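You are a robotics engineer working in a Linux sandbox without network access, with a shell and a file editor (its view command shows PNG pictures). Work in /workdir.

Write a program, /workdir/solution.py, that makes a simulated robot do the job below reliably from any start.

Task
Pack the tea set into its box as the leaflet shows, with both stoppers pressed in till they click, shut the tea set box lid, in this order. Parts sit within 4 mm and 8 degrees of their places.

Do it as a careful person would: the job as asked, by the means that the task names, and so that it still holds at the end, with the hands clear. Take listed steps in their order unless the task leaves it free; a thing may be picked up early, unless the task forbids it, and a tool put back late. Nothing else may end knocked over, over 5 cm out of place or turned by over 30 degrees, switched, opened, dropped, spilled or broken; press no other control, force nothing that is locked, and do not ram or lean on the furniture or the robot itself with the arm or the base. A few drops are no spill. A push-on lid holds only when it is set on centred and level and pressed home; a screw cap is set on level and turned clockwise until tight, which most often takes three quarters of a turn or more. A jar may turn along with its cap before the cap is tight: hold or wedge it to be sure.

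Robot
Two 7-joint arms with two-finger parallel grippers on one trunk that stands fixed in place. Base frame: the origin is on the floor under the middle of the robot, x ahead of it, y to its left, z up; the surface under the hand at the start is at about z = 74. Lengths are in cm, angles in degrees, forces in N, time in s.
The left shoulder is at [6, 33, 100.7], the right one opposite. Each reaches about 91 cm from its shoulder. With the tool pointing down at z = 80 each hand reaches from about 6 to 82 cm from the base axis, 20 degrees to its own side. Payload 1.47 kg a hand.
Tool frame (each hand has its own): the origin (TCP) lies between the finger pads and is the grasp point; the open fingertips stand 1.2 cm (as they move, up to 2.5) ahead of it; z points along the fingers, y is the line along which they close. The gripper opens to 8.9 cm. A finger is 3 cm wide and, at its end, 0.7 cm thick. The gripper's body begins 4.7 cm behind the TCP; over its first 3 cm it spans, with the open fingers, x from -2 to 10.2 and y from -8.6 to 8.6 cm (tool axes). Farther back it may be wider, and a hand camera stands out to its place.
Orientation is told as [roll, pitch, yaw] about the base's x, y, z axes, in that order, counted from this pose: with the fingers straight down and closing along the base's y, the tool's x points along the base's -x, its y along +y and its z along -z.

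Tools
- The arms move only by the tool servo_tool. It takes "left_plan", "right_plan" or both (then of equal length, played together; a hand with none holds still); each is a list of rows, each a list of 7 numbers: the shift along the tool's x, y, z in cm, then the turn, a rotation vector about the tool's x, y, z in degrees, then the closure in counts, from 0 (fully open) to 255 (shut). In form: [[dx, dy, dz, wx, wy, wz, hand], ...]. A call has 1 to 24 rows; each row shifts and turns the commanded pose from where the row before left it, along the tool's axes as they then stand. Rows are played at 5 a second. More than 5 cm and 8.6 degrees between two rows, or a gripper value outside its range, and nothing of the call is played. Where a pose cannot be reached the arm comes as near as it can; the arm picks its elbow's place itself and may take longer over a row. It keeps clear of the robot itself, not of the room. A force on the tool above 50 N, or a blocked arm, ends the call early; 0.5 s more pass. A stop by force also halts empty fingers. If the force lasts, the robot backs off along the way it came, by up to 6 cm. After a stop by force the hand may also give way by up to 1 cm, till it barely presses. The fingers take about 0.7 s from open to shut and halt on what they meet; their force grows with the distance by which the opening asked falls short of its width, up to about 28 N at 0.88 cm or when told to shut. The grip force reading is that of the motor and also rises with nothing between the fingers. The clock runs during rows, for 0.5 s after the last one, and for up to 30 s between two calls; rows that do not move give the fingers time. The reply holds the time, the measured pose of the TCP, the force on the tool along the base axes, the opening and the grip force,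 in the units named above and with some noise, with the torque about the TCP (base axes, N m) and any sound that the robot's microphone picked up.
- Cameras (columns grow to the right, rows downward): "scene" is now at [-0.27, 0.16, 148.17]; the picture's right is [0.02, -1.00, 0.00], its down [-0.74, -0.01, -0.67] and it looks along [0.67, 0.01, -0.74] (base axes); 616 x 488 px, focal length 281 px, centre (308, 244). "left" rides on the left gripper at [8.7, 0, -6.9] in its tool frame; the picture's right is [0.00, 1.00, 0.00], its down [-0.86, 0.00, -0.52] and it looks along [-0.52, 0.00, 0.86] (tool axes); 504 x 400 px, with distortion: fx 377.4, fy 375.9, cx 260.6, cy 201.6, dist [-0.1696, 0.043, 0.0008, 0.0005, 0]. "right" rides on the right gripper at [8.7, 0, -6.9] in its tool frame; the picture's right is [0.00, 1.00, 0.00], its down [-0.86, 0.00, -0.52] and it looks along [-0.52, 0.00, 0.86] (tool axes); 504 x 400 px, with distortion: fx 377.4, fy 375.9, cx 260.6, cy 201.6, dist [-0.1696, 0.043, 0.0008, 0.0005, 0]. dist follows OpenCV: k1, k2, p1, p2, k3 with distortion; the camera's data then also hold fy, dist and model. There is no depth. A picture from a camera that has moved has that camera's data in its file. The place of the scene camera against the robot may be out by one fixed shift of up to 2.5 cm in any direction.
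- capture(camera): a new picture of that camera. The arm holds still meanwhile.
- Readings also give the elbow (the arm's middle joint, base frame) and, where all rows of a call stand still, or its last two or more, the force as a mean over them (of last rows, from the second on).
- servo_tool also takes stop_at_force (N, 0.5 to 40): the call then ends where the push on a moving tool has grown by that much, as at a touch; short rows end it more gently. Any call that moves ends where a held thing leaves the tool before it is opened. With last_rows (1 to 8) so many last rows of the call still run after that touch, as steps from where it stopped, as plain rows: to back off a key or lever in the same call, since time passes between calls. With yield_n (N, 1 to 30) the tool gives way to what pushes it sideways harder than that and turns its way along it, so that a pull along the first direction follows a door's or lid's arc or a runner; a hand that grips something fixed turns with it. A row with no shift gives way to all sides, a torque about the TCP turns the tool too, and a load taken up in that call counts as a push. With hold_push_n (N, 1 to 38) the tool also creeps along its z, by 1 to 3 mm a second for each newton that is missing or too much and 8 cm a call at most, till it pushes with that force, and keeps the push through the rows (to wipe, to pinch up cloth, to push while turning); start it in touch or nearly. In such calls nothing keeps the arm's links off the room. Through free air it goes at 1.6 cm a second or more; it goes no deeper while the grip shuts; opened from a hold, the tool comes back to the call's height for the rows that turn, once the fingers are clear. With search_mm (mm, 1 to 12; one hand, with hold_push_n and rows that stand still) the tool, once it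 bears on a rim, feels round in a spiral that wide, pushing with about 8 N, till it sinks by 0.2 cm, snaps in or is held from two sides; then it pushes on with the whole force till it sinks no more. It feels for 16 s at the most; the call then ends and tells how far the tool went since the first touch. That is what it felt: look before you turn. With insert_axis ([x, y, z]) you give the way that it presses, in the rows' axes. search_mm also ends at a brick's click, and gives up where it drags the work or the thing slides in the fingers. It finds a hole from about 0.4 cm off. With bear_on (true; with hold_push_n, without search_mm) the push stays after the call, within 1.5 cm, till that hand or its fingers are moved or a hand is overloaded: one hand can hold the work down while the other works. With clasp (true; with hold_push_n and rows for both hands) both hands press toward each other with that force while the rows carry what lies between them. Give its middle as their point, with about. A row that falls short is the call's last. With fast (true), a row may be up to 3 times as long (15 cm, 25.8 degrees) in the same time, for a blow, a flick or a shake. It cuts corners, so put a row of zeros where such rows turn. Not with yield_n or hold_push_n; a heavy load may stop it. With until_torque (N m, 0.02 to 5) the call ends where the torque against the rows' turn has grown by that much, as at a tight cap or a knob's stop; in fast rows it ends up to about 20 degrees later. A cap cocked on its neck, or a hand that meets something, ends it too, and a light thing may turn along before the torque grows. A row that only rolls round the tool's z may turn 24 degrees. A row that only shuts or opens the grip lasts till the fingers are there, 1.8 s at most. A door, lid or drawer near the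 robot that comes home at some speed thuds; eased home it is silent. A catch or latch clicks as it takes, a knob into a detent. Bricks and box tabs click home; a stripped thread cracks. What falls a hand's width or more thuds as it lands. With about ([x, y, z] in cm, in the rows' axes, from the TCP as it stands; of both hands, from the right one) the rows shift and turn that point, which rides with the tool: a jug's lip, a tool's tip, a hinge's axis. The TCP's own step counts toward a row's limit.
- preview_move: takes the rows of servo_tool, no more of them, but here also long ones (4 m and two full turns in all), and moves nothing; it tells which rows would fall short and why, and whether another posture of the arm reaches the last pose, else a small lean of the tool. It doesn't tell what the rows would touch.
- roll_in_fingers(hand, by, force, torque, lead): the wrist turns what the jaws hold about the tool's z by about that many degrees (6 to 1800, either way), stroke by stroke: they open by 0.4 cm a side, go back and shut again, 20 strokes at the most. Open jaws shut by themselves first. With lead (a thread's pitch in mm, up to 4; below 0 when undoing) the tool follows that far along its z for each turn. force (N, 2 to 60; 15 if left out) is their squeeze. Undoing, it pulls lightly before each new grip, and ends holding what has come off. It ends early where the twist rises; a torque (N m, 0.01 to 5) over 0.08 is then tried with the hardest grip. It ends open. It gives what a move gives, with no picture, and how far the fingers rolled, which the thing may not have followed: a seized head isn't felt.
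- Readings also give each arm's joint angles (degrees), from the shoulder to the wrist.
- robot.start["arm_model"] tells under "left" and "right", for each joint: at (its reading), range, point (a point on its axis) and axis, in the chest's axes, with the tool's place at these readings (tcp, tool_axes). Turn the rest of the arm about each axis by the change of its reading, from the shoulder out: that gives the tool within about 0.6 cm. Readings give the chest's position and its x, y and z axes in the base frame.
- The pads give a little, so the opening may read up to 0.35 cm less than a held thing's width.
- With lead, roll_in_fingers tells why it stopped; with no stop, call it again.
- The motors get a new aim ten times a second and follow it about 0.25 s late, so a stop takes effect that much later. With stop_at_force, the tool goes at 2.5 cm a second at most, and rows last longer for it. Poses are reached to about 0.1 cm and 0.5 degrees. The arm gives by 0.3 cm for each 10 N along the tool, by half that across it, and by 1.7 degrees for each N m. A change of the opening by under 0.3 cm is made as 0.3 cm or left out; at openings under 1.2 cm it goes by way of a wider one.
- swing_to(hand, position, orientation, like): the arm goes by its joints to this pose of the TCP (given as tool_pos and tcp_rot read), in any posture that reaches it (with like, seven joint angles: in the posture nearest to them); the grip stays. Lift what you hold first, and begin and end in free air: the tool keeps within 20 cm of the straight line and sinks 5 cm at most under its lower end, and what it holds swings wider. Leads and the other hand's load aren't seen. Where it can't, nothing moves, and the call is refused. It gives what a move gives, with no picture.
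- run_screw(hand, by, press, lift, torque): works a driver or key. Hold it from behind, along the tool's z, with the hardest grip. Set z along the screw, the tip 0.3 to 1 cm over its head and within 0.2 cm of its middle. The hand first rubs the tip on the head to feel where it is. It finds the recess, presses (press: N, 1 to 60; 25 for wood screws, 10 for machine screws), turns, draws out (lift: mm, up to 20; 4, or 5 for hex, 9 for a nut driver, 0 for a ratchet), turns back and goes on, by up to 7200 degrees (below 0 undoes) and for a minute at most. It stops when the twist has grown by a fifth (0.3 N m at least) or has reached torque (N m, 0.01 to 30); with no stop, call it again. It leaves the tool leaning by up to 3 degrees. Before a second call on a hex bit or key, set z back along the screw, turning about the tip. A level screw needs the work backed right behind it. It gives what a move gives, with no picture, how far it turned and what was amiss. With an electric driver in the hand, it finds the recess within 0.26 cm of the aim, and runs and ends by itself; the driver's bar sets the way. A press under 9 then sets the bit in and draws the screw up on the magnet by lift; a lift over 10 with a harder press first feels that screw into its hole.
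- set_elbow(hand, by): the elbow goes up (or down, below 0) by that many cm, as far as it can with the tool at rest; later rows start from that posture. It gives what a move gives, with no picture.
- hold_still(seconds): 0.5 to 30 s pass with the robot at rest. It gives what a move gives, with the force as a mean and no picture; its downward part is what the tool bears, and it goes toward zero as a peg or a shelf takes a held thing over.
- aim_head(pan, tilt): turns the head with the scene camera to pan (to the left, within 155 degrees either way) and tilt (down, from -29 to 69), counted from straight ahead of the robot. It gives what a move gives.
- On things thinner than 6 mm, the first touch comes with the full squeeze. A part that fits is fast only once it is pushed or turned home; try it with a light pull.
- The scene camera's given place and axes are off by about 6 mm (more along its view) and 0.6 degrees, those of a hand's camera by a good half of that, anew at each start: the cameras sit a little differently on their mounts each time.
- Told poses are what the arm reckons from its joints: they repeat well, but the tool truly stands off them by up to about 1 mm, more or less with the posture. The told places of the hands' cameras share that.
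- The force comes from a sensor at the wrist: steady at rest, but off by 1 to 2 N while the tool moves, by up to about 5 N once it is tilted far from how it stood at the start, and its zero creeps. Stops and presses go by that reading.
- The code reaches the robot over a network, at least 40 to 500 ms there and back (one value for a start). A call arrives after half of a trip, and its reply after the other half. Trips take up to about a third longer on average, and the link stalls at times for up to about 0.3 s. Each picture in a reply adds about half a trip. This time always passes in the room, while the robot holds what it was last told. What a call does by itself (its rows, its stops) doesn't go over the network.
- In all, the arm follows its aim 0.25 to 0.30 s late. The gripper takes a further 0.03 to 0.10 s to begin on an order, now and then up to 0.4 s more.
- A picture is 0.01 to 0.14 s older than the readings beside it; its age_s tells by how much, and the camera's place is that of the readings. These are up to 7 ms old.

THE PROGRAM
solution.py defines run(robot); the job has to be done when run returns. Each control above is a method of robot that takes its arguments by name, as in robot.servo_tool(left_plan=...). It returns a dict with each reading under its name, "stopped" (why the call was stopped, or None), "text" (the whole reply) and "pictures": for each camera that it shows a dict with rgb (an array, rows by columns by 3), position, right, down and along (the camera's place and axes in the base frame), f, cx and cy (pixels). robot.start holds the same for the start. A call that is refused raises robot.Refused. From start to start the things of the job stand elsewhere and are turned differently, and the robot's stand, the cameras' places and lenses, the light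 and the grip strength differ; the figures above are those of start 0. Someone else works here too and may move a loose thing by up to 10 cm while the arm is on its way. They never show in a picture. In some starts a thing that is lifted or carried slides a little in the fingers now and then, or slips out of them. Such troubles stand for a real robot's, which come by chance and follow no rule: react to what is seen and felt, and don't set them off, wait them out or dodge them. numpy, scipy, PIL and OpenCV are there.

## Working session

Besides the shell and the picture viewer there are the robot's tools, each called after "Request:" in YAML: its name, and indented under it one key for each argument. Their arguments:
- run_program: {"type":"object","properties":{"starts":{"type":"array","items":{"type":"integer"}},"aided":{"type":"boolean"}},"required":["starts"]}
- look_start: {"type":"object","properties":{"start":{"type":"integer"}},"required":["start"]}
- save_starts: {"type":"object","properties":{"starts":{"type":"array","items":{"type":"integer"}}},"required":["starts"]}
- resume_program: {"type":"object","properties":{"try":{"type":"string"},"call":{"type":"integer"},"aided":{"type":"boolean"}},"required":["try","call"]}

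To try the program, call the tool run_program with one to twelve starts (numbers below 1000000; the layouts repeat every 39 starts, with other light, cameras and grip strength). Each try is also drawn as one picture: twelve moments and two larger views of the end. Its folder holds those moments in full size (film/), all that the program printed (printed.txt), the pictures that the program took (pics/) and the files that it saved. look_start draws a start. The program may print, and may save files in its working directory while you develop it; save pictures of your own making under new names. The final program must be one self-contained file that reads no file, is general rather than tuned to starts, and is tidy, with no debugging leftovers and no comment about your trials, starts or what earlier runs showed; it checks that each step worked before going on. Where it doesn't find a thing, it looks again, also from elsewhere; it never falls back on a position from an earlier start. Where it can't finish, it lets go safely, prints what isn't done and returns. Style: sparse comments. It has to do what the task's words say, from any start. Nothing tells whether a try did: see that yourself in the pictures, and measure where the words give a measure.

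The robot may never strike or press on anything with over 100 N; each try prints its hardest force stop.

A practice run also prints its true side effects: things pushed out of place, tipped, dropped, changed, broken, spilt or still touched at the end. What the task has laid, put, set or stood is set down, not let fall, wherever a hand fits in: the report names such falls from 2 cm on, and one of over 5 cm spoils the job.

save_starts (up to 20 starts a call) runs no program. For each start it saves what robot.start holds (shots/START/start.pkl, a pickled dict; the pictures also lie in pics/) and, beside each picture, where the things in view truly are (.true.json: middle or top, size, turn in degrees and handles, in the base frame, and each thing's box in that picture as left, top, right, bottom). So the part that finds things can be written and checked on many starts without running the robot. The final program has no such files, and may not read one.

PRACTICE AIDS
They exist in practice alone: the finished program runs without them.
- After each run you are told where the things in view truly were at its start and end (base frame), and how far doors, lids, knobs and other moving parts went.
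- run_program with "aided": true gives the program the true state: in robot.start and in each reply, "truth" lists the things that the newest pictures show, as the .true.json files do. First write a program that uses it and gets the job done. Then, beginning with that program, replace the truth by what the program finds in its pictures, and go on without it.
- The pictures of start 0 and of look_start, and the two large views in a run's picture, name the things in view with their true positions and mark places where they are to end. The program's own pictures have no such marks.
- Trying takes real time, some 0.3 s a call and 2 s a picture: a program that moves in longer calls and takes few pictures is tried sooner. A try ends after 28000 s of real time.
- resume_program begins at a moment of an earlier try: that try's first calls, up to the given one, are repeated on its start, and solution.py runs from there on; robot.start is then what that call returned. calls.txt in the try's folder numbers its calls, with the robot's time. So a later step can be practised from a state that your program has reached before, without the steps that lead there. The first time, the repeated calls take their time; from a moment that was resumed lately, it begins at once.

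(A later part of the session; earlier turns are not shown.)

```bash
cd /workdir/dev; cat > c5.py <<'EOF'
from ed import *
sub(E,"        self.standing, self.room, self.lid_in_doubt = [], [], False\n","        self.standing, self.room = [], []\n        self.in_doubt, self.checked = False, False      # whether the head has to look at the box, or just has\n")
sub(G,"            box, match = find_box(scene)","            box, _, match = find_box(scene)")
sub(G,"            box, agree = find_pockets(view, world.box, 1.2 if views else 4.5)","            view.solids = view.solids[1:]\n            box, agree = find_pockets(view, world.box, 1.2 if views else 4.5)")
cut(G,"    def refit_box(self, view, load=None):","    # Taking and putting",
'''    def close_up(self, point, distance=22):
        """Look at a place on the table from near by."""
        options = [(norm((state - arm.state) * [1, 1, 1, 0.2, 0.4]) + 2 * abs(state[4] - 31), arm, state)
                   for arm in self.free_arms() for state in self.viewpoints(arm, np.tile(point, (300, 1)), distance)
                   if self.world.in_view(self.imagine(arm, state), point[None])[0]]
        if options:
            _, arm, state = min(options, key=lambda option: option[0])
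            self.travel(arm, state, OPEN)
            self.world.note(self.look(arm))

    def refit_box(self, view, load=None):
        world, covered = self.world, view.covered.copy()
        for part in world.parts + [load] * bool(load):
            view.paint(apply(part.pose, part.kind.hull), covered, grow=3)
        view = view.but(covered=covered, solids=view.solids[1:])
        if view.shows(apply(world.box, BOX_EDGES[:, 0])).sum() > 30:
            box, agree = follow_box(view, world.box)
            if agree > 0.5:
                world.set_box(box)
                world.checked = False
            elif agree < 0.35 and not world.checked:
                world.in_doubt = True
                raise Mishap('the box is not where it was')

    def check_box(self):
        """See from the head where the box stands and at which angle its lid rests."""
        world = self.world
        for arm in self.arms:
            self.park(arm)
        box, world.angle, match = find_box(self.look_from_head(), world.box)
        if match > 0.8 and norm(twist(inverse(world.box) @ box) * [1, 1, 0, 0, 0, 0.3]) > 1:
            world.set_box(box)
        world.in_doubt, world.checked = False, True

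''')
cut(G,"    def check_lid(self):","    def take_lid","")
sub(G,"self.world.lid_in_doubt = True","self.world.in_doubt = True")
sub(G,"        if self.world.lid_in_doubt:\n            self.check_lid()","        if self.world.in_doubt:\n            self.check_box()")
sub(G,"            self.lead_lid(moves)\n            self.check_lid()","            self.lead_lid(moves)\n            self.check_box()")
sub(G,"self.world.angle or self.world.lid_in_doubt","self.world.angle or self.world.in_doubt")
sub(T,"'check_lid', lambda s, a, r: s.world.angle","'check_box', lambda s, a, r: (s.world.angle, s.world.box[:2, 3], yaw_of(s.world.box))")
sub(T,"if caller not in ('settle', 'fit_part', 'judge', 'find_pockets'):","if caller not in ('fit_part', 'judge', 'find_pockets', 'turn_of'):")
# in-box parts
cut(G,"        if not self.world.on_table(part.at):\n            part.pose, agree = fit_part","        sightings = judge(view, [(other",
'''        if not self.world.on_table(part.at):
            self.measure(view, part, 0.02)
            return
''')
sub(G,'''            if width < arm.opening + 0.2:
                world.mirages.append((part.kind, part.at))
            world.forget(part, 14)
''','''            if world.on_table(part.at):
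                world.mirages += [(kind, part.at)] * (width < arm.opening + 0.2)
                world.forget(part, 14)
''')
cut(G,"    def sits_well(self, view, part):","    def carry(",
'''    def measure(self, view, part, rise):
        """Fit a part that is in the box. Gives the share of its edges that agree."""
        kind = part.kind
        self.refit_box(view)
        view = view.but(solids=view.solids + [cuboid(self.world.box, (-HALF_X, HALF_X), (-HALF_Y, HALF_Y), (0, FOAM))])
        part.pose, agree = fit_part(view, kind, part.pose, (0.3, 0.3, rise, 2, 2, 4 * (kind is SCOOP)), (0.5, 0.25, 0.12))
        if len(kind.marks) and kind is not POT_LID:
            turned, clarity = turn_of(view, kind, part.pose)
            part.pose = turned if clarity > 0.15 else part.pose
        return agree

    def sits_well(self, view, part):
        """Whether a packed part is as the leaflet shows."""
        agree = self.measure(view, part, 0.12)
        off = inverse(self.world.seat_pose(part.seat)) @ part.pose
        return (agree > 0.4 and norm(off[:3, 3]) < 0.4 and lean_of(off) < (1.5 if part.kind is SCOOP else 5)
                and abs(wrap(yaw_of(off), part.kind.period or 1)) < 6)

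''')
cut(G,"            self.resettings[seat] += 1\n            if self.resettings[seat] <= RESETTINGS:","    def stage(",
'''            part.seat, part.trust, part.pose[2, 3] = None, 1.0, self.world.seat_pose(seat)[2, 3]
            raise Mishap(f'the {part.kind.name} does not sit well')

''')
sub(G,'''        parts = [part for part in parts if not self.world.on_table(part.at)] or parts
''','''        if inside := [part for part in parts if not self.world.on_table(part.at)]:
            parts = inside
            self.resettings[seat] += 1
            if self.resettings[seat] > RESETTINGS:
                parts[0].seat = seat
                return
''')
sub(G,'''        firm = fit_part(close, kind, pose, (0.08, 0.05, 0.05, 0.3, 1 + 2 * jolted, 2 * turn), (0.3, 0.15, 0.1), True, pads)
        slid = fit_part(close, kind, pose, (0.5, 0.1, 0.5, 1, 5, 4 * turn), (1.0, 0.5, 0.2, 0.1), True, pads)
''','''        rough = fit_part(close, kind, pose, (0.5, 0.1, 0.5, 1, 5, 0), (1.0, 0.5, 0.2), False, pads)[0]
        firm, slid = (fit_part(close, kind, start, (0.08, 0.05, 0.05, 0.3, 1 + 2 * jolted, 2 * turn), (0.25, 0.15, 0.1), True, pads)
                      for start in (pose, rough))
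''')
# towing
cut(G,"        for looks in range(2):\n            plan = self.planner.towing","    def set_down",
'''        if not self.planner.towing(part, self.free_arms()):
            return False
        self.close_up(part.at)
        if part in self.world.parts and (plan := self.planner.towing(part, self.free_arms())):
            arm, states = plan
            self.travel(arm, states[0], 0)
            lift = arm.state[2] - states[1, 2] - 0.1 if arm.line(states[1], 0.4, stop_at_force=2) else 0
            if arm.follow(tool_frame(shifted(states[1:], UP * lift)), stop_at_force=8):
                self.planner.setbacks.append((arm, states[1]))
            arm.line(shifted(arm.state, UP * 3))
            self.world.forget(part, 14)
            self.close_up(part.at)
        return True

''')
sub(G,"            lift = arm.state[2] - states[1, 2] - 0.1 if arm.line(states[1], 0.4, stop_at_force=2) else 0\n",
"            touched = arm.line(states[1], 0.4, stop_at_force=2)\n            lift = arm.state[2] - states[1, 2] - 0.1 if touched else 0\n")
sub(F,"centring = np.clip(1.1 / np.tan(np.radians(2 * tilts)), 0, 0.8)[:, None] * np.cross(UP, R[:, :3, 1])","centring = 0.15 * np.cross(UP, R[:, :3, 1])")
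cut(G,"        world = self.world\n        world.forget(lost, 20)","    def attempt",
'''        world = self.world
        world.forget(lost, 20)
        for distance in (30, 22):
            if world.missing()[lost.kind]:
                self.close_up(np.array([*lost.at[:2], TABLE + 2]), distance)

''')
# lid
sub(F,'''    shy: float = 0              # by how much the fingers stay back, after they touched the lid
''','''    shy: float = 0              # by how much the fingers stay back, after they touched the lid
    give: float = 0             # by how much they yield away from the hinge
    idle: np.ndarray = None     # the force that the free hand reads
''')
sub(F,"        return self.arm.chain.unwound(backed_off(pinch_states(box, angle, options)[0], self.shy))",
"""        state = backed_off(pinch_states(box, angle, options)[0], self.shy)
        return self.arm.chain.unwound(shifted(state, self.give * lid_frame(box, angle)[:3, 1]))""")
sub(F,"here = 0.015 * reach - 0.3 * np.minimum(gap, 0.5) + self.misgivings(arm, states)","here = 0.015 * reach + 1.5 * np.maximum(0.5 - gap, 0) + self.misgivings(arm, states)")
sub(G,"        arm, world, move.shy = move.arm, self.world, 0\n","        arm, world, move.shy, move.give = move.arm, self.world, 0, 0\n")
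sub(G,"        arm.align(backed_off(state, 2.5))\n","        arm.align(backed_off(state, 2.5))\n        move.idle = arm.read('wrist_force')\n")
cut(G,"        stopped = arm.follow(tool_frame([move.state(world.box, angle) for angle in angles]))","        self.planner.holds = {arm: arm.balls(arm.posture)}",
'''        for stretch in np.array_split(angles, (len(angles) + 3) // 4):
            stopped = arm.follow(tool_frame([move.state(world.box, angle) for angle in stretch]))
            world.angle = stretch[-1]
            if stopped or abs(arm.read('opening') - TAB_WIDTH) > 0.2:
                self.lose_lid(arm, f'the lid got away from the hand: {stopped}')
            # The box is light, so the hand yields to any pull along the lid.
            pull = (arm.read('wrist_force') - move.idle) @ lid_frame(world.box, world.angle)[:3, 1]
            move.give += np.clip(pull / STIFFNESS, -0.4, 0.4)
        world.angle = end
''')
sub(G,"RESETTINGS = 2      # how often a part that does not sit well is put in anew\n","RESETTINGS = 2      # how often a part that does not sit well is put in anew\nSTIFFNESS = 12      # of the arm, in N/cm\n")
sub('dev/stubs.py',"Packer.check_lid=Packer.inspect","Packer.check_box=Packer.inspect")
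EOF
python3 c5.py; ./build.sh; (time ./py mock.py 3 14 25 30 5 12) 2>&1 | tail -12
```

```text
Traceback (most recent call last):
  File "/workdir/dev/mock.py", line 75, in <module>
    for r in pool.imap(one,list(map(int,sys.argv[1:])) or range(39)): print(r,flush=True)
             ~~~~~~~~~^^^^^^^^^^^^^^^^^^^^^^^^^^^^^^^^^^^^^^^^^^^^^^
AttributeError: module 'sol_all' has no attribute 'WORLD'

real	0m1.108s
user	0m1.567s
sys	0m0.146s
```

```bash
cd /workdir/dev; sed -i 's/B,_=find_box(v)/B,_,_=find_box(v)/' mock.py; (time ./py mock.py) 2>&1 | tail -45 | cut -c1-330
```

```text
Still running in the background as job /tmp/bash_jobs.1000/1c8553a0147b (pid 7835).
```

```bash
cat /tmp/bash_jobs.1000/1c8553a0147b/stdout
```

```text
0 calls 299 pics 64 cpu 47 lid 0  S:pot lidx2 | Lr20 | Ll0 | !299 The tea set is packed and the lid is shut.
1 calls 274 pics 61 cpu 43 lid 0  S:pot | Lr0 | !274 The tea set is packed and the lid is shut.
2 calls 270 pics 60 cpu 40 lid 0  Lr0 | !270 The tea set is packed and the lid is shut.
3 calls 308 pics 69 cpu 42 lid 0  S:pitcher | S:scoopx2 | tow [ 82. -33.  77.   3.  32.]..[ 79. -32.  77.   3.  28.] [[4.0, -0.1, 0.4], [3.5, -3.2, 0.4]] right -20x2 | Ll68 | Lr0 | !308 The tea set is packed and the lid is shut.
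4 calls 264 pics 58 cpu 41 lid 0  Lr0 | !264 The tea set is packed and the lid is shut.
5 calls 285 pics 63 cpu 51 lid 0  S:scoopx2 | tow [ 75. -13.  77.  -7.  34.]..[ 73. -13.  77.  -7.  34.] [[4.1, 0.1, 0.4], [3.7, 2.5, 0.4]] right 15x2 | Ll0 | !285 The tea set is packed and the lid is shut.
6 calls 303 pics 65 cpu 49 lid 0  S:potx2 | Lr45 | Ll0 | !303 The tea set is packed and the lid is shut.
7 calls 329 pics 68 cpu 39 lid 0  S:white caddy | S:white stopperx2 | Lr45 | S:cup | Ll0 | !329 The tea set is packed and the lid is shut.
8 calls 345 pics 70 cpu 48 lid 0  S:black stopper | S:pot lidx2 | Lr20 | S:cup | Lr0 | !345 The tea set is packed and the lid is shut.
9 calls 290 pics 61 cpu 41 lid 0  S:cupx2 | Lr45 | Ll0 | !290 The tea set is packed and the lid is shut.
10 calls 296 pics 61 cpu 47 lid 0  S:tea petx2 | Lr20 | Ll0 | !296 The tea set is packed and the lid is shut.
11 calls 274 pics 59 cpu 37 lid 0  Ll68 | Lr0 | unreached [51.  4. 78. -5. 44.]x2 | !274 The tea set is packed and the lid is shut.
12 calls 291 pics 63 cpu 47 lid 0  S:black caddyx2 | Lr20 | Lr0 | !291 The tea set is packed and the lid is shut.
13 calls 262 pics 59 cpu 39 lid 0  Ll0 | !262 The tea set is packed and the lid is shut.
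14 calls 303 pics 64 cpu 56 lid 0  S:potx2 | Lr20 | S:scoopx2 | tow [ 80. -13.  77.  18.  32.]..[ 77. -13.  77.  18.  30.] [[4.1, -0.1, 0.4], [3.5, -3.2, 0.4]] right -20 | Ll0 | !303 The tea set is packed and the lid is shut.
15 calls 355 pics 70 cpu 54 lid 0  S:white caddy | S:pot | S:tea petx2 | Ll68x2 | Lr20 | Ll108 | Lr0 | !355 The tea set is packed and the lid is shut.
16 calls 291 pics 62 cpu 48 lid 0  S:pitcherx2 | Ll45 | Ll0 | unreached [36. -1. 79.  0. 40.]x2 | !291 The tea set is packed and the lid is shut.
17 calls 253 pics 59 cpu 35 lid 0  Ll0 | !253 The tea set is packed and the lid is shut.
18 calls 260 pics 60 cpu 36 lid 0  Ll0 | !260 The tea set is packed and the lid is shut.
19 calls 332 pics 65 cpu 43 lid 0  S:pitcherx2 | Ll20 | S:cup | S:lid rest | Ll0 | !332 The tea set is packed and the lid is shut.
20 calls 330 pics 68 cpu 46 lid 0  S:pitcher | S:white stopperx2 | Ll20 | Ll0 | !330 The tea set is packed and the lid is shut.
21 calls 269 pics 60 cpu 55 lid 0  !237 Setback: no free way for the handx2 | Ll0 | !269 The tea set is packed and the lid is shut.
22 calls 308 pics 64 cpu 51 lid 0  S:pot lidx2 | Lr45 | Lr0 | !308 The tea set is packed and the lid is shut.
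23 calls 318 pics 66 cpu 52 lid 0  S:white caddyx2 | Ll20 | S:pitcher | Ll0 | !318 The tea set is packed and the lid is shut.
24 calls 257 pics 59 cpu 37 lid 0  Ll0 | !257 The tea set is packed and the lid is shut.
25 calls 204 pics 41 cpu 58 lid 108 LEFT ['scoop', 'tea pet', 'cup', 'cup', 'cup', 'cup', 'cup', 'cup'] S:scoopx12 | Ll20x2 | tow [ 88. -16.  77.  15.  34.]..[ 82. -13.  77.  15.  18.] [[-4.0, 0.1, 0.4], [-1.4, 6.5, 0.4]] right -45x2 | !202 Setback: the scoop cannot be reachedx4 | !204 Not done: the scoop is not packed; the tea 
26 calls 266 pics 59 cpu 35 lid 0  Lr68 | Lr0 | !266 The tea set is packed and the lid is shut.
27 calls 311 pics 68 cpu 56 lid 0  S:pitcherx2 | Lr20 | S:cup | Ll0 | !311 The tea set is packed and the lid is shut.
28 calls 266 pics 59 cpu 40 lid 0  Lr0 | !266 The tea set is packed and the lid is shut.
29 calls 266 pics 60 cpu 42 lid 0  Ll0 | unreached [36. -1. 79.  0. 40.]x2 | !266 The tea set is packed and the lid is shut.
30 calls 283 pics 64 cpu 52 lid 0  S:scoopx2 | tow [ 72. -32.  77.   4.  22.]..[ 69. -31.  77.   4.  22.] [[-4.0, 0.1, 0.4], [-3.7, 2.5, 0.4]] right -15x2 | Lr0 | unreached [44.  0. 79. -5. 40.]x2 | !283 The tea set is packed and the lid is shut.
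31 calls 309 pics 65 cpu 50 lid 0  S:black stopper | S:pot lidx2 | Lr20 | Ll0 | !309 The tea set is packed and the lid is shut.
32 calls 372 pics 81 cpu 53 lid 0  S:pitcherx2 | Ll20 | Lr20x2 | S:pot lidx2 | Ll0 | !372 The tea set is packed and the lid is shut.
33 calls 301 pics 61 cpu 39 lid 0  S:strainerx2 | Ll20 | Lr0 | !301 The tea set is packed and the lid is shut.
34 calls 301 pics 64 cpu 43 lid 0  S:cupx2 | Lr20 | Ll0 | !301 The tea set is packed and the lid is shut.
35 calls 276 pics 62 cpu 40 lid 0  S:scoop | Ll0 | !276 The tea set is packed and the lid is shut.
36 calls 278 pics 65 cpu 41 lid 0  S:pot lid | Ll0 | !278 The tea set is packed and the lid is shut.
37 calls 289 pics 63 cpu 35 lid 0  S:pot lid | Ll68 | Lr0 | !289 The tea set is packed and the lid is shut.
38 calls 301 pics 63 cpu 50 lid 0  S:pot lidx2 | Lr20 | Lr0 | !301 The tea set is packed and the lid is shut.

real	15m9.822s
user	29m23.025s
sys	0m1.302s
```

```bash
cd /workdir/dev; cat > t.py <<'EOF'
import mock
from mock import *
_c=Packer.clear_behind_lid
def c(p,w):
    pl=p.planner
    print('scoop',w.at,yaw_of(w.pose),'box',p.world.box[:3,3],yaw_of(p.world.box))
    for moves,angle,holds in pl.lowerings():
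        with pl.supposing(angle,holds):
            print(angle,[a.side for a in holds],[(m.arm.side,round(m.cost,2)) for m in moves],pl.taking_cost(w,p.free_arms()),pl.staging(w,p.free_arms(),p.seat_for(w)) is not None, pl.towing(w,p.free_arms()) is not None)
    return _c(p,w)
Packer.clear_behind_lid=c
print(one(25))
EOF
./py t.py 2>&1 | cut -c1-400 | head -30
```

```text
scoop [ 88.2 -11.7  74. ] 90.0 box [60.  4. 74.] -90.0
68 [] [('left', np.float64(0.9))] inf False False
20 ['left'] [('left', np.float64(0.78))] inf False True
45 ['left'] [('left', np.float64(0.74))] inf False False
20 ['right'] [('right', np.float64(0.95))] inf False False
45 ['right'] [('right', np.float64(1.06))] inf False False
scoop [ 88.2 -11.7  74. ] 90.0 box [60.  4. 74.] -90.0
68 [] [('left', np.float64(0.9))] inf False False
20 ['left'] [('left', np.float64(0.78))] inf False True
45 ['left'] [('left', np.float64(0.74))] inf False False
20 ['right'] [('right', np.float64(0.95))] inf False False
45 ['right'] [('right', np.float64(1.06))] inf False False
scoop [ 88.2 -11.7  74. ] 90.0 box [60.  4. 74.] -90.0
68 [] [('left', np.float64(0.9))] inf False False
20 ['left'] [('left', np.float64(0.78))] inf False False
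45 ['left'] [('left', np.float64(0.74))] inf False False
20 ['right'] [('right', np.float64(0.95))] inf False False
45 ['right'] [('right', np.float64(1.06))] inf False False
scoop [ 84.66 -10.24  74.  ] 45.00000000000001 box [60.  4. 74.] -90.0
68 [] [('left', np.float64(0.9))] inf False False
20 ['left'] [('left', np.float64(0.78))] inf False False
45 ['left'] [('left', np.float64(0.74))] inf False False
20 ['right'] [('right', np.float64(0.95))] inf False False
45 ['right'] [('right', np.float64(1.06))] inf False False
scoop [ 88.2 -11.7  74. ] 90.0 box [60.  4. 74.] -90.0
68 [] [('left', np.float64(0.9))] inf False False
20 ['left'] [('left', np.float64(0.78))] inf False False
45 ['left'] [('left', np.float64(0.74))] inf False False
20 ['right'] [('right', np.float64(0.95))] inf False False
45 ['right'] [('right', np.float64(1.06))] inf False False
```

```bash
cd /workdir/dev; python3 - <<'EOF'
from ed import *
sub('dev/stubs.py',""";r=_tow(p,part);p.robot.held.clear()
        q[1]=part.pose@frame((-5*e,0,0),a)@frame((5*e,0,0));return r""","""
        def forget(part,r):
            p.robot.held.clear();q[1]=part.pose@frame((-5*e,0,0),a)@frame((5*e,0,0));del p.world.forget;p.world.forget(part,r)
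        p.world.forget=forget;return _tow(p,part)""")
EOF
./py mock.py 25 3 5 14 | cut -c1-330; ./build.sh
```

```text
25 calls 336 pics 67 cpu 45 lid 0  S:scoopx4 | Ll20x2 | tow [ 88. -16.  77.  15.  34.]..[ 82. -13.  77.  15.  18.] [[-4.0, 0.1, 0.4], [-1.4, 6.5, 0.4]] right -45 | Lr0 | unreached [46.  4. 79. -0. 40.]x2 | !336 The tea set is packed and the lid is shut.
3 calls 300 pics 67 cpu 39 lid 0  S:pitcher | S:scoop | tow [ 82. -33.  77.   3.  32.]..[ 79. -32.  77.   3.  28.] [[4.0, -0.1, 0.4], [3.5, -3.2, 0.4]] right -20 | Ll68 | Lr0 | !300 The tea set is packed and the lid is shut.
5 calls 277 pics 61 cpu 45 lid 0  S:scoop | tow [ 75. -13.  77.  -7.  34.]..[ 73. -13.  77.  -7.  34.] [[4.1, 0.1, 0.4], [3.7, 2.5, 0.4]] right 15 | Ll0 | !277 The tea set is packed and the lid is shut.
14 calls 303 pics 64 cpu 57 lid 0  S:potx2 | Lr20 | S:scoopx2 | tow [ 80. -13.  77.  18.  32.]..[ 77. -13.  77.  18.  30.] [[4.1, -0.1, 0.4], [3.5, -3.2, 0.4]] right -20 | Ll0 | !303 The tea set is packed and the lid is shut.
```

Request:
run_program:
  starts: [42,44,53,64,69,48,49,50]
  aided: true

```text
start 42: the program ran to its end; ended at 657 s after 402 calls; force stops 0; side effects: none; picture: runs/029_start42/film.png
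truly, at the start (base frame, cm): tea set box middle [70.0, 4.5, 75.8], turned -94.0 degrees; celadon pot middle [86.0, 35.2, 76.4], turned -88.0 degrees; celadon pot lid middle [68.9, 29.1, 75.4], turned -174.0 degrees; celadon pitcher middle [72.2, -20.6, 76.6], turned 83.0 degrees; celadon strainer middle [78.0, -40.3, 75.2], turned -128.0 degrees; small caddy middle [74.1, 38.5, 76.5], turned -108.0 degrees; small caddy middle [51.4, -30.0, 76.5], turned -132.0 degrees; celadon cup middle [51.5, 43.2, 75.5], turned 24.0 degrees; celadon cup middle [75.5, 30.0, 75.5], turned 177.0 degrees; celadon cup middle [48.0, 27.4, 75.5], turned 100.0 degrees; celadon cup middle [55.6, -20.2, 75.5], turned 75.0 degrees; celadon cup middle [73.2, -29.4, 75.5], turned -53.0 degrees; celadon cup middle [61.8, -34.0, 75.5], turned 179.0 degrees; clay tea pet middle [64.6, 42.2, 75.4], turned 24.0 degrees; clay lid rest middle [52.8, -40.8, 75.3], turned 54.0 degrees; bamboo scoop middle [81.9, -28.5, 74.7], turned -92.0 degrees
truly, at the end (base frame, cm): tea set box middle [70.0, 4.5, 75.8], turned -94.0 degrees; celadon pot middle [76.2, 7.7, 77.2], turned -94.0 degrees; celadon pot lid middle [76.2, 7.0, 80.0], turned -95.0 degrees; celadon pitcher middle [75.5, -2.0, 77.4], turned -93.0 degrees; celadon strainer middle [75.7, -2.0, 80.2], turned -117.0 degrees; small caddy middle [76.9, 17.7, 77.3], turned -141.0 degrees; small caddy middle [75.0, -9.4, 77.3], turned -135.0 degrees; celadon cup middle [63.8, 19.6, 77.4], turned 20.0 degrees; celadon cup middle [63.1, 7.9, 77.4], turned 172.0 degrees; celadon cup middle [63.5, 13.8, 77.4], turned 67.0 degrees; celadon cup middle [62.8, 2.2, 77.4], turned 70.0 degrees; celadon cup middle [61.9, -9.7, 77.4], turned -56.0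 degrees; celadon cup middle [62.2, -3.8, 77.4], turned 175.0 degrees; clay tea pet middle [70.0, 16.6, 77.6], turned -4.0 degrees; clay lid rest middle [68.2, -7.5, 77.5], turned 64.0 degrees; bamboo scoop middle [82.5, -28.5, 74.7], turned -93.0 degrees
[74] Setback: no grip for the pitcher
[402] Not done: the scoop is not packed; the lid is not shut
calls 402 pics 84 cpu 66

start 44: the program ran to its end; ended at 766 s after 415 calls; force stops 0; side effects: none; picture: runs/029_start44/film.png
truly, at the start (base frame, cm): tea set box middle [63.7, 9.3, 75.8], turned -91.0 degrees; celadon pot middle [79.8, 41.4, 76.4], turned -126.0 degrees; celadon pot lid middle [43.9, 35.8, 75.4], turned 92.0 degrees; celadon pitcher middle [67.2, -13.9, 76.6], turned 102.0 degrees; celadon strainer middle [74.9, -33.6, 75.2], turned 123.0 degrees; small caddy middle [65.9, 44.6, 76.5], turned 85.0 degrees; small caddy middle [64.2, -24.4, 76.5], turned 19.0 degrees; celadon cup middle [52.2, 32.3, 75.5], turned 93.0 degrees; celadon cup middle [54.4, 44.6, 75.5], turned 101.0 degrees; celadon cup middle [68.7, 35.9, 75.5], turned 51.0 degrees; celadon cup middle [58.9, -14.1, 75.5], turned 85.0 degrees; celadon cup middle [42.0, -28.4, 75.5], turned 12.0 degrees; celadon cup middle [50.5, -21.4, 75.5], turned -152.0 degrees; clay tea pet middle [46.4, 44.2, 75.4], turned -99.0 degrees; clay lid rest middle [59.2, -37.1, 75.3], turned -30.0 degrees; bamboo scoop middle [76.3, -16.6, 74.7], turned 103.0 degrees
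truly, at the end (base frame, cm): tea set box middle [63.7, 9.4, 75.8], turned -91.0 degrees; celadon pot middle [69.8, 13.0, 77.2], turned -90.0 degrees; celadon pot lid middle [69.8, 12.3, 80.0], turned -92.0 degrees; celadon pitcher middle [69.5, 3.2, 77.4], turned -93.0 degrees; celadon strainer middle [69.5, 3.0, 80.2], turned 135.0 degrees; small caddy middle [69.9, 23.0, 77.3], turned 60.0 degrees; small caddy middle [69.5, -4.4, 77.3], turned 18.0 degrees; celadon cup middle [56.8, 18.3, 77.4], turned 90.0 degrees; celadon cup middle [56.7, 12.5, 77.4], turned 64.0 degrees; celadon cup middle [56.5, 0.7, 77.4], turned 84.0 degrees; celadon cup middle [56.6, 6.6, 77.4], turned -79.0 degrees; bamboo scoop middle [62.4, 8.9, 77.5], turned 89.0 degrees; caddy stopper middle [69.9, 23.0, 80.1], turned 21.0 degrees; caddy stopper middle [69.5, -4.4, 80.1], turned -165.0 degrees; tea set box lid middle [63.7, 9.4, 81.1], turned to -0.0 degrees (shut 0.0, open 108.0); cup box middle [50.5, -49.5, 76.2], turned -87.0 degrees
truly, parts that move: tea set box lid turns from 0 (shut) to 108 (open) degrees: -0 at the start, -0 to -0 on the way, -0 at the end
[113] Setback: the left hand did not arrive: stopped (left hand): the held thing left the tool; the commanded pose is now the measured one
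[120] Setback: the pot is not where it was seen
[127] Setback: lifting the pot was stopped: stopped in row 5 (left hand): the held thing left the tool; the commanded pose is now the measured one
[412] Setback: something keeps the lid from shutting
[415] The tea set is packed and the lid is shut.
calls 415 pics 84 cpu 69

start 53: the program ran to its end; ended at 688 s after 414 calls; force stops 0; side effects: none; picture: runs/029_start53/film.png
truly, at the start (base frame, cm): tea set box middle [60.0, 14.0, 75.8], turned -90.0 degrees; celadon pot middle [81.3, 32.4, 76.4], turned -18.0 degrees; celadon pot lid middle [64.6, 38.9, 75.4], turned -103.0 degrees; celadon pitcher middle [58.2, -30.5, 76.6], turned 64.0 degrees; celadon strainer middle [79.5, -26.0, 75.2], turned -6.0 degrees; small caddy middle [73.4, 48.9, 76.5], turned -104.0 degrees; small caddy middle [47.0, -27.7, 76.5], turned -89.0 degrees; celadon cup middle [47.6, 39.5, 75.5], turned -77.0 degrees; celadon cup middle [54.5, 49.8, 75.5], turned 134.0 degrees; celadon cup middle [44.1, 23.9, 75.5], turned -5.0 degrees; celadon cup middle [44.3, -4.2, 75.5], turned 11.0 degrees; celadon cup middle [56.1, -20.0, 75.5], turned 73.0 degrees; celadon cup middle [43.2, 7.4, 75.5], turned 14.0 degrees; clay tea pet middle [56.3, 39.4, 75.4], turned -159.0 degrees; clay lid rest middle [62.2, -9.7, 75.3], turned 176.0 degrees; bamboo scoop middle [80.0, -9.2, 74.7], turned -92.0 degrees
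truly, at the end (base frame, cm): tea set box middle [60.1, 14.0, 75.8], turned -90.0 degrees; celadon pot middle [66.1, 17.6, 77.2], turned -95.0 degrees; celadon pot lid middle [66.0, 16.8, 80.0], turned -88.0 degrees; celadon pitcher middle [66.0, 8.1, 77.4], turned -90.0 degrees; celadon strainer middle [66.0, 8.0, 80.2], turned 39.0 degrees; small caddy middle [66.2, 27.7, 77.3], turned -133.0 degrees; small caddy middle [66.0, 0.4, 77.3], turned -89.0 degrees; celadon cup middle [53.0, 22.8, 77.4], turned -106.0 degrees; celadon cup middle [53.0, 17.0, 77.4], turned 134.0 degrees; celadon cup middle [53.0, 5.2, 77.4], turned -66.0 degrees; celadon cup middle [53.0, 11.2, 77.4], turned 55.0 degrees; celadon cup middle [53.0, -0.5, 77.4], turned 73.0 degrees; celadon cup middle [53.0, 28.6, 77.4], turned -31.0 degrees; clay tea pet middle [59.2, 25.9, 77.6], turned -179.0 degrees; clay lid rest middle [59.1, 2.0, 77.5], turned -155.0 degrees; bamboo scoop middle [79.3, -9.2, 74.7], turned -93.0 degrees
[44] Setback: lifting the white caddy was stopped: stopped in row 5 (right hand): the held thing left the tool; the commanded pose is now the measured one
[414] Not done: the scoop is not packed; the lid is not shut
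calls 414 pics 77 cpu 79

start 64: the program ran to its end; ended at 652 s after 383 calls; force stops 0; side effects: none; picture: runs/029_start64/film.png
truly, at the start (base frame, cm): tea set box middle [60.0, 4.0, 75.8], turned -90.0 degrees; celadon pot middle [86.0, 34.3, 76.4], turned -166.0 degrees; celadon pot lid middle [52.8, 41.2, 75.4], turned -78.0 degrees; celadon pitcher middle [50.2, -23.3, 76.6], turned -149.0 degrees; celadon strainer middle [62.7, -25.0, 75.2], turned 20.0 degrees; small caddy middle [42.8, 14.6, 76.5], turned -7.0 degrees; small caddy middle [47.0, -41.6, 76.5], turned 118.0 degrees; celadon cup middle [56.7, 27.8, 75.5], turned 43.0 degrees; celadon cup middle [72.6, 37.7, 75.5], turned 9.0 degrees; celadon cup middle [43.1, 38.6, 75.5], turned -51.0 degrees; celadon cup middle [80.8, -17.7, 75.5], turned -84.0 degrees; celadon cup middle [73.4, -40.0, 75.5], turned 0.0 degrees; celadon cup middle [64.6, -34.5, 75.5], turned -167.0 degrees; clay tea pet middle [59.2, 40.0, 75.4], turned 164.0 degrees; clay lid rest middle [57.8, -36.8, 75.3], turned 74.0 degrees; bamboo scoop middle [88.2, -11.7, 74.7], turned 90.0 degrees
truly, at the end (base frame, cm): tea set box middle [60.1, 4.0, 75.8], turned -90.0 degrees; celadon pot middle [65.9, 7.5, 77.2], turned -91.0 degrees; celadon pot lid middle [65.9, 6.9, 80.0], turned -88.0 degrees; celadon pitcher middle [66.1, -2.2, 77.4], turned -93.0 degrees; celadon strainer middle [66.2, -2.1, 80.2], turned 35.0 degrees; small caddy middle [66.1, 17.8, 77.3], turned -37.0 degrees; small caddy middle [66.2, -9.7, 77.3], turned 118.0 degrees; celadon cup middle [53.0, 12.8, 77.4], turned 44.0 degrees; celadon cup middle [53.0, 6.9, 77.4], turned 9.0 degrees; celadon cup middle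 [53.0, 18.6, 77.4], turned -67.0 degrees; celadon cup middle [53.0, -10.6, 77.4], turned -54.0 degrees; celadon cup middle [53.0, -4.7, 77.4], turned 0.0 degrees; celadon cup middle [53.0, 1.1, 77.4], turned -168.0 degrees; clay tea pet middle [59.3, 16.0, 77.6], turned -177.0 degrees; clay lid rest middle [59.1, -8.0, 77.5], turned 73.0 degrees; caddy stopper middle [66.1, 17.8, 80.1], turned -21.0 degrees
[81] Setback: lifting the pitcher was stopped: stopped in row 5 (right hand): the held thing left the tool; the commanded pose is now the measured one
[268] Setback: the scoop cannot be reached
[268] Setback: the scoop cannot be reached
[268] Setback: the scoop cannot be reached
[268] Setback: the scoop cannot be reached
[268] Setback: the scoop cannot be reached
[268] Setback: the scoop cannot be reached
[383] Not done: the scoop is not packed; the lid is not shut
calls 383 pics 74 cpu 77

start 69: the program ran to its end; ended at 987 s after 518 calls; force stops 0; side effects: none; picture: runs/029_start69/film.png
truly, at the start (base frame, cm): tea set box middle [58.1, -1.0, 75.8], turned -95.0 degrees; celadon pot middle [73.7, 31.2, 76.4], turned -111.0 degrees; celadon pot lid middle [41.8, 36.4, 75.4], turned 150.0 degrees; celadon pitcher middle [62.2, -27.2, 76.6], turned -43.0 degrees; celadon strainer middle [70.6, -46.9, 75.2], turned -173.0 degrees; small caddy middle [62.8, 36.1, 76.5], turned 65.0 degrees; small caddy middle [39.8, -45.2, 76.5], turned -76.0 degrees; celadon cup middle [50.6, 23.4, 75.5], turned 92.0 degrees; celadon cup middle [61.8, 22.8, 75.5], turned 85.0 degrees; celadon cup middle [42.1, 28.5, 75.5], turned 100.0 degrees; celadon cup middle [40.2, -17.0, 75.5], turned 26.0 degrees; celadon cup middle [41.5, -36.5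, 75.5], turned 20.0 degrees; celadon cup middle [43.7, -27.6, 75.5], turned 143.0 degrees; clay tea pet middle [49.9, 37.5, 75.4], turned 168.0 degrees; clay lid rest middle [54.1, -48.4, 75.3], turned -148.0 degrees; bamboo scoop middle [72.2, -27.9, 74.7], turned 77.0 degrees
truly, at the end (base frame, cm): tea set box middle [58.1, -1.6, 75.8], turned -94.0 degrees; celadon pot middle [73.7, 31.2, 76.4], turned -111.0 degrees; celadon pot lid middle [41.8, 36.4, 75.4], turned 150.0 degrees; celadon pitcher middle [63.3, -38.2, 76.8], turned -6.0 degrees; celadon strainer middle [70.6, -46.9, 75.2], turned -173.0 degrees; small caddy middle [65.3, 11.7, 77.3], turned 30.0 degrees; small caddy middle [63.1, -15.7, 77.3], turned -80.0 degrees; celadon cup middle [50.6, 23.4, 75.5], turned 92.0 degrees; celadon cup middle [61.8, 22.8, 75.5], turned 85.0 degrees; celadon cup middle [42.1, 28.5, 75.5], turned 100.0 degrees; celadon cup middle [40.2, -17.0, 75.5], turned 26.0 degrees; celadon cup middle [41.5, -36.5, 75.5], turned 20.0 degrees; celadon cup middle [43.7, -27.6, 75.5], turned 143.0 degrees; clay tea pet middle [49.9, 37.5, 75.4], turned 168.0 degrees; clay lid rest middle [54.1, -48.4, 75.3], turned -148.0 degrees; bamboo scoop middle [72.2, -27.9, 74.7], turned 77.0 degrees
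[85] Setback: the pitcher is not where it was seen
[91] Setback: lifting the pitcher was stopped: stopped in row 6 (right hand): the held thing left the tool; the commanded pose is now the measured one
[236] Setback: no pitcher was found
[407] Setback: no pitcher was found
aborted
calls 518 pics 150 cpu 105

start 48: the program ran to its end; ended at 684 s after 388 calls; force stops 0; side effects: none; picture: runs/029_start48/film.png
truly, at the start (base frame, cm): tea set box middle [57.5, 14.1, 75.8], turned -84.0 degrees; celadon pot middle [69.9, 49.6, 76.4], turned -159.0 degrees; celadon pot lid middle [48.7, 38.5, 75.4], turned 166.0 degrees; celadon pitcher middle [62.3, -10.3, 76.6], turned -85.0 degrees; celadon strainer middle [55.5, -34.0, 75.2], turned -69.0 degrees; small caddy middle [39.0, 30.7, 76.5], turned 64.0 degrees; small caddy middle [58.3, -18.5, 76.5], turned 2.0 degrees; celadon cup middle [40.2, 41.1, 75.5], turned 11.0 degrees; celadon cup middle [39.7, 21.0, 75.5], turned 81.0 degrees; celadon cup middle [79.5, 34.6, 75.5], turned -143.0 degrees; celadon cup middle [38.3, -6.0, 75.5], turned -56.0 degrees; celadon cup middle [53.7, -10.7, 75.5], turned 103.0 degrees; celadon cup middle [40.1, 7.9, 75.5], turned 90.0 degrees; clay tea pet middle [56.2, 43.4, 75.4], turned -117.0 degrees; clay lid rest middle [48.6, -18.4, 75.3], turned 151.0 degrees; bamboo scoop middle [70.3, -24.4, 74.7], turned 96.0 degrees
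truly, at the end (base frame, cm): tea set box middle [57.4, 14.2, 75.8], turned -85.0 degrees; celadon pot middle [62.9, 18.5, 77.2], turned -85.0 degrees; celadon pot lid middle [63.0, 18.0, 80.0], turned -85.0 degrees; celadon pitcher middle [63.9, 8.7, 77.4], turned -83.0 degrees; celadon strainer middle [64.0, 8.8, 80.2], turned -48.0 degrees; small caddy middle [62.1, 28.5, 77.3], turned 70.0 degrees; small caddy middle [64.7, 1.1, 77.3], turned 37.0 degrees; celadon cup middle [50.6, 10.6, 77.4], turned 17.0 degrees; celadon cup middle [49.6, 22.4, 77.4], turned 99.0 degrees; celadon cup middle [50.2, 16.4, 77.4], turned -37.0 degrees; celadon cup middle [51.2, 4.8, 77.4], turned 109.0 degrees; celadon cup middle [48.9, 28.2, 77.4], turned 110.0 degrees; clay tea pet middle [55.4, 26.2, 77.6], turned -85.0 degrees; bamboo scoop middle [56.2, 13.7, 77.5], turned 96.0 degrees; caddy stopper middle [62.1, 28.5, 80.1], turned -55.0 degrees; caddy stopper middle [64.7, 1.1, 80.1], turned -105.0 degrees
[82] Setback: the pitcher is not where it was seen
[386] Setback: something keeps the lid from shutting
[388] The tea set is packed and the lid is shut.
calls 388 pics 76 cpu 58

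start 49: the program ran to its end; ended at 814 s after 452 calls; force stops 0; side effects: none; picture: runs/029_start49/film.png
truly, at the start (base frame, cm): tea set box middle [51.8, 8.2, 75.8], turned -91.0 degrees; celadon pot middle [66.0, 42.2, 76.4], turned -90.0 degrees; celadon pot lid middle [55.6, 35.1, 75.4], turned 72.0 degrees; celadon pitcher middle [64.2, -16.9, 76.6], turned 23.0 degrees; celadon strainer middle [61.0, -30.3, 75.2], turned 63.0 degrees; small caddy middle [81.2, 39.2, 76.5], turned 156.0 degrees; small caddy middle [58.6, -40.0, 76.5], turned 7.0 degrees; celadon cup middle [48.6, 33.2, 75.5], turned 86.0 degrees; celadon cup middle [57.6, 46.4, 75.5], turned 107.0 degrees; celadon cup middle [40.0, 35.2, 75.5], turned 169.0 degrees; celadon cup middle [50.1, -17.3, 75.5], turned 73.0 degrees; celadon cup middle [42.0, -26.9, 75.5], turned -68.0 degrees; celadon cup middle [40.9, -18.7, 75.5], turned 8.0 degrees; clay lid rest middle [52.5, -32.7, 75.3], turned 48.0 degrees; bamboo scoop middle [74.2, -15.0, 74.7], turned 85.0 degrees; caddy stopper middle [66.1, 31.2, 75.1], turned 87.0 degrees
truly, at the end (base frame, cm): tea set box middle [51.9, 8.3, 75.8], turned -91.0 degrees; celadon pot middle [57.9, 11.9, 77.2], turned -92.0 degrees; celadon pot lid middle [57.8, 11.2, 80.0], turned -91.0 degrees; celadon pitcher middle [57.7, 2.1, 77.4], turned -88.0 degrees; celadon strainer middle [57.9, 2.0, 80.2], turned 65.0 degrees; small caddy middle [58.1, 22.0, 77.3], turned -161.0 degrees; small caddy middle [57.8, -5.5, 77.3], turned 6.0 degrees; celadon cup middle [45.0, 23.0, 77.4], turned 70.0 degrees; celadon cup middle [44.9, 17.2, 77.4], turned -179.0 degrees; celadon cup middle [44.8, 11.3, 77.4], turned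 -177.0 degrees; celadon cup middle [44.6, -0.3, 77.4], turned 72.0 degrees; celadon cup middle [44.6, -6.2, 77.4], turned -69.0 degrees; celadon cup middle [44.8, 5.5, 77.4], turned 6.0 degrees; clay tea pet middle [51.2, 20.3, 77.6], turned 179.0 degrees; clay lid rest middle [50.8, -3.7, 77.5], turned 47.0 degrees; bamboo scoop middle [74.2, -15.0, 74.7], turned 85.0 degrees
[152] Setback: the strainer is not where it was seen
[221] Setback: the scoop does not stay put
[233] Setback: the scoop does not stay put
[245] Setback: the scoop does not stay put
[257] Setback: the scoop does not stay put
[269] Setback: the scoop does not stay put
[281] Setback: the scoop does not stay put
[293] Setback: the scoop does not stay put
[305] Setback: the scoop does not stay put
[452] Not done: the scoop is not packed; the lid is not shut
aborted
calls 452 pics 102 cpu 60

start 50: the program ran to its end; ended at 1049 s after 623 calls; force stops 0; side effects: none; picture: runs/029_start50/film.png
truly, at the start (base frame, cm): tea set box middle [65.5, 3.0, 75.8], turned -95.0 degrees; celadon pot middle [70.2, 39.4, 76.4], turned 163.0 degrees; celadon pot lid middle [46.1, 8.2, 75.4], turned 92.0 degrees; celadon pitcher middle [70.8, -25.9, 76.6], turned -101.0 degrees; celadon strainer middle [74.6, -38.0, 75.2], turned -146.0 degrees; small caddy middle [44.7, 38.4, 76.5], turned 50.0 degrees; small caddy middle [53.3, -24.1, 76.5], turned 0.0 degrees; celadon cup middle [52.2, 27.3, 75.5], turned -125.0 degrees; celadon cup middle [58.7, 40.2, 75.5], turned 121.0 degrees; celadon cup middle [43.6, 28.8, 75.5], turned -160.0 degrees; celadon cup middle [43.3, -22.8, 75.5], turned -167.0 degrees; celadon cup middle [53.8, -31.3, 75.5], turned 175.0 degrees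; celadon cup middle [45.5, -5.3, 75.5], turned -76.0 degrees; clay tea pet middle [71.6, 28.7, 75.4], turned -25.0 degrees; clay lid rest middle [53.4, -39.4, 75.3], turned -178.0 degrees; bamboo scoop middle [77.6, -23.9, 74.7], turned -93.0 degrees
truly, at the end (base frame, cm): tea set box middle [64.6, 2.5, 75.8], turned -97.0 degrees; celadon pot middle [71.0, 5.4, 77.2], turned -97.0 degrees; celadon pot lid middle [46.1, 8.2, 75.4], turned 92.0 degrees; celadon pitcher middle [69.7, -4.3, 77.4], turned -97.0 degrees; celadon strainer middle [74.6, -38.0, 75.2], turned -146.0 degrees; small caddy middle [72.2, 15.3, 77.3], turned 13.0 degrees; small caddy middle [69.0, -11.7, 77.3], turned -7.0 degrees; celadon cup middle [52.2, 27.3, 75.5], turned -125.0 degrees; celadon cup middle [58.7, 40.2, 75.5], turned 121.0 degrees; celadon cup middle [43.6, 28.8, 75.5], turned -160.0 degrees; celadon cup middle [43.3, -22.8, 75.5], turned -167.0 degrees; celadon cup middle [53.8, -31.3, 75.5], turned 175.0 degrees; celadon cup middle [45.5, -5.3, 75.5], turned -76.0 degrees; clay tea pet middle [71.6, 28.7, 75.4], turned -25.0 degrees; clay lid rest middle [53.4, -39.4, 75.3], turned -178.0 degrees; bamboo scoop middle [77.6, -23.9, 74.7], turned -93.0 degrees
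[126] Setback: the box is not where it was
[152] Setback: the fingers missed the tab of the lid
[175] Setback: the fingers missed the tab of the lid
[198] Setback: the fingers missed the tab of the lid
[220] Setback: the fingers missed the tab of the lid
[236] Setback: the lid got away from the hand: stopped in row 4 (left hand): the held thing left the tool; the commanded pose is now the measured one
[376] Setback: no white caddy was found
[599] Setback: the strainer is not where it was seen
aborted
calls 623 pics 150 cpu 82
```

```bash
cd /workdir/dev; ./py sumrun.py 029 | cut -c1-900; cat > tr.sh <<'EOF'
#!/bin/sh
# tr.sh RUN FROM TO [width]
awk -v a=$2 -v b=$3 '{ if ($1 ~ /^[0-9]+$/) n=$1; if (n>=a && n<=b) print }' /workdir/runs/$1/trace.txt | sed -E 's/ J \[[^]]*\]//; s/ M \[[^]]*\]//; s/  +/ /g; s/np.float64//g; s/array//g; s/\[ /[/g; s/ \]/]/g; s/stopped in row/STOP row/; s/[a-z_]+>([a-z_]+>[a-z_]+>[a-z_]+)/\1/' | cut -c1-${4:-190}
EOF
chmod +x tr.sh; grep -n "tow" ../runs/029_start42/trace.txt | head -1; ./tr.sh 029_start42 205 232
```

```text
42(3) 402 calls: 74! Setback: no grip for the pitcher | 402! Not done: the scoop is not packed; the lid is not shut
44(5) 415 calls: 71 rim black caddy | 76 rim black caddy | 113 LEFT TOOL | 113! left hand did not arrive: stopped (left hand): the hel | 113 LEFT TOOL | 120! pot is not where it was seen | 127 LEFT TOOL | 127! Setback: lifting the pot was stopped: stopped in row 5 (left hand): | 127 LEFT TOOL | 411 thud | 412! Setback: something keeps the lid from shutting
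48(9) 388 calls: 82! pitcher is not where it was seen | 385 thud | 386! Setback: something keeps the lid from shutting
49(10) 452 calls: 152! strainer is not where it was seen | 221! scoop does not stay put | 233! scoop does not stay put | 245! scoop does not stay put | 257! scoop does not stay put | 269! scoop does not stay put | 281! scoop does not stay put | 293! scoop does not stay put | 305! scoop does not stay put | 452! Not done: the scoop is not packed; the lid is not shut
50(11) 621 calls: 119 thud | 126! box is not where it was | 142 thud | 152! fingers missed the tab of the lid | 168 thud | 175! fingers missed the tab of the lid | 191 thud | 198! fingers missed the tab of the lid | 213 thud | 220! fingers missed the tab of the lid | 234 LEFT TOOL | 236 thud | 236! lid got away from the hand: stopped in row 4 (left han | 236 LEFT TOOL | 376! Setback: no white caddy was found | 599! strainer is not where it was seen
53(14) 414 calls: 44 LEFT TOOL | 44! Setback: lifting the white caddy was stopped: stopped in row 5 (rig | 44 LEFT TOOL | 414! Not done: the scoop is not packed; the lid is not shut
64(25) 383 calls: 81 LEFT TOOL | 81! Setback: lifting the pitcher was stopped: stopped in row 5 (right h | 81 LEFT TOOL | 268! scoop cannot be reached | 268! scoop cannot be reached | 268! scoop cannot be reached | 268! scoop cannot be reached | 268! scoop cannot be reached | 268! scoop cannot be reached | 383! Not done: the scoop is not packed; the lid is not shut
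69(30) 516 calls: 85! pitcher is not where it was seen | 91 LEFT TOOL | 91! Setback: lifting the pitcher was stopped: stopped in row 6 (right h | 91 LEFT TOOL | 236! Setback: no pitcher was found | 407! Setback: no pitcher was found
330:212 PIC 46 right tow>close_up>look>look
205 356 r put>press_home>line 2 [67.57 -7.52 80.37] [0.1 11.3 175.9] F [0.6 -0.1 -0.3] o 3.08 24.4 
206 357 r put>release>grip 1 [67.57 -7.52 80.38] [0.1 11.3 175.9] F [0.6 -0.2 0.2] o 4.32 0.1 
207 359 r put>release>line 5 [67.57 -7.54 84.33] [0.1 11.3 175.9] F [0.5 -0.5 -0.1] o 4.32 0.1 
208 PIC 45 right pack>look>look
 settle box agree 0.99 d [-0.01 -0. 0.03] rot [0. 0. 0.13]
 measure lid rest agree 1.00 d [0.09 -0. -0.04] rot [-0.36 -0.36 -0.]
 ## sits_well ('lid rest', True, ([0.09, -0. , -0.04, -0.36, -0.36, -0.]), ('true', [0.08, -0.24, -0.15], 'yaw', 0, 'tilt', 0, 'box', [0.38, 0.08]))
209 361 r travel>go>swing 0 [68.59 -9. 85.24] [-0.3 14.2 170.1] F [1.2 -0.2 0.1] o 4.32 0.0 
210 363 r travel>go>swing 0 [77.63 -26.9 85.56] [-0.1 31.1 153.8] F [1.3 -1.3 0.4] o 4.32 0.0 
211 365 r travel>go>grip 1 [77.62 -27.03 85.56] [-0.1 31.1 153.8] F [1.4 -1.2 0.3] o 8.88 0.0 
212 PIC 46 right close_up>look>look
 ## note missing | extra 
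213 368 r travel>go>grip 1 [77.62 -27.02 85.57] [-0.1 31.1 153.8] F [1.4 -1.2 0.3] o 0.0 22.5 
214 370 r travel>go>swing 0 [81.26 -32.54 80.91] [-0.1 32. -176.7] F [0.7 -0.6 0.3] o 0.0 22.4 
215 373 r <genexpr>>stage>tow>line 11 [81.33 -32.54 78.1] [-0.1 30.4 -176.8] F [1.5 -0.8 1.1] o 0.0 22.8 STOP row 10 (right hand): the force on the tool changed by as much as was asked; the
216 375 r fill><genexpr>>stage>tow 6 [78.39 -31.94 77.99] [0. 27.8 -176.5] F [1.2 -0.5 0.5] o 0.0 22.6 
217 377 r <genexpr>>stage>tow>line 4 [78.43 -31.94 81.01] [0. 27.8 -176.4] F [1. -0.7 0.4] o 0.0 22.8 
218 378 r travel>go>swing 0 [77.62 -28.99 85.54] [-0.2 31.1 -172.] F [1.2 -0.7 0.7] o 0.0 22.6 
219 379 r travel>go>grip 1 [77.68 -29.02 85.62] [-0.2 31.1 -172.] F [0.6 -0.6 0.4] o 8.88 0.0 
220 PIC 47 right close_up>look>look
 ## note missing | extra 
221 382 r travel>go>swing 0 [77.79 -29.1 85.62] [-0.2 31.1 -172.] F [0.8 -0.5 0.3] o 8.88 0.0 
222 PIC 48 right close_up>look>look
 ## note missing | extra 
223 384 r travel>go>grip 1 [77.78 -29.1 85.61] [-0.2 31.1 -172.] F [0.8 -0.6 0.4] o 0.0 22.7 
224 386 r travel>go>swing 0 [81.34 -32.56 80.94] [-0.2 31.8 -176.4] F [0.9 -0.3 0.5] o 0.0 22.8 
225 388 r <genexpr>>stage>tow>line 11 [81.46 -32.64 78.09] [-0.1 30.4 -176.4] F [1.1 -0.6 0.9] o 0.0 22.1 STOP row 10 (right hand): the force on the tool changed by as much as was asked; the
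226 390 r fill><genexpr>>stage>tow 6 [78.41 -31.96 77.94] [0. 28. -176.9] F [1.1 -0.7 0.4] o 0.0 23.2 
227 392 r <genexpr>>stage>tow>line 4 [78.42 -31.96 80.93] [0. 27.7 -177.4] F [1.1 -0.6 0.3] o 0.0 22.3 
228 393 r travel>go>swing 0 [77.81 -29.2 85.57] [0.1 30.9 -170.4] F [0.8 -0.6 0.8] o 0.0 22.7 
229 394 r travel>go>grip 1 [77.83 -29.21 85.61] [0. 31. -170.4] F [1.2 -0.5 0.4] o 8.88 0.0 
230 PIC 49 right close_up>look>look
 ## note missing | extra 
231 397 r travel>go>swing 0 [77.95 -29.23 85.65] [-0.1 31. -171.1] F [1.1 -0.3 0.2] o 8.88 0.0 
232 PIC 50 right close_up>look>look
 ## note missing | extra 
```

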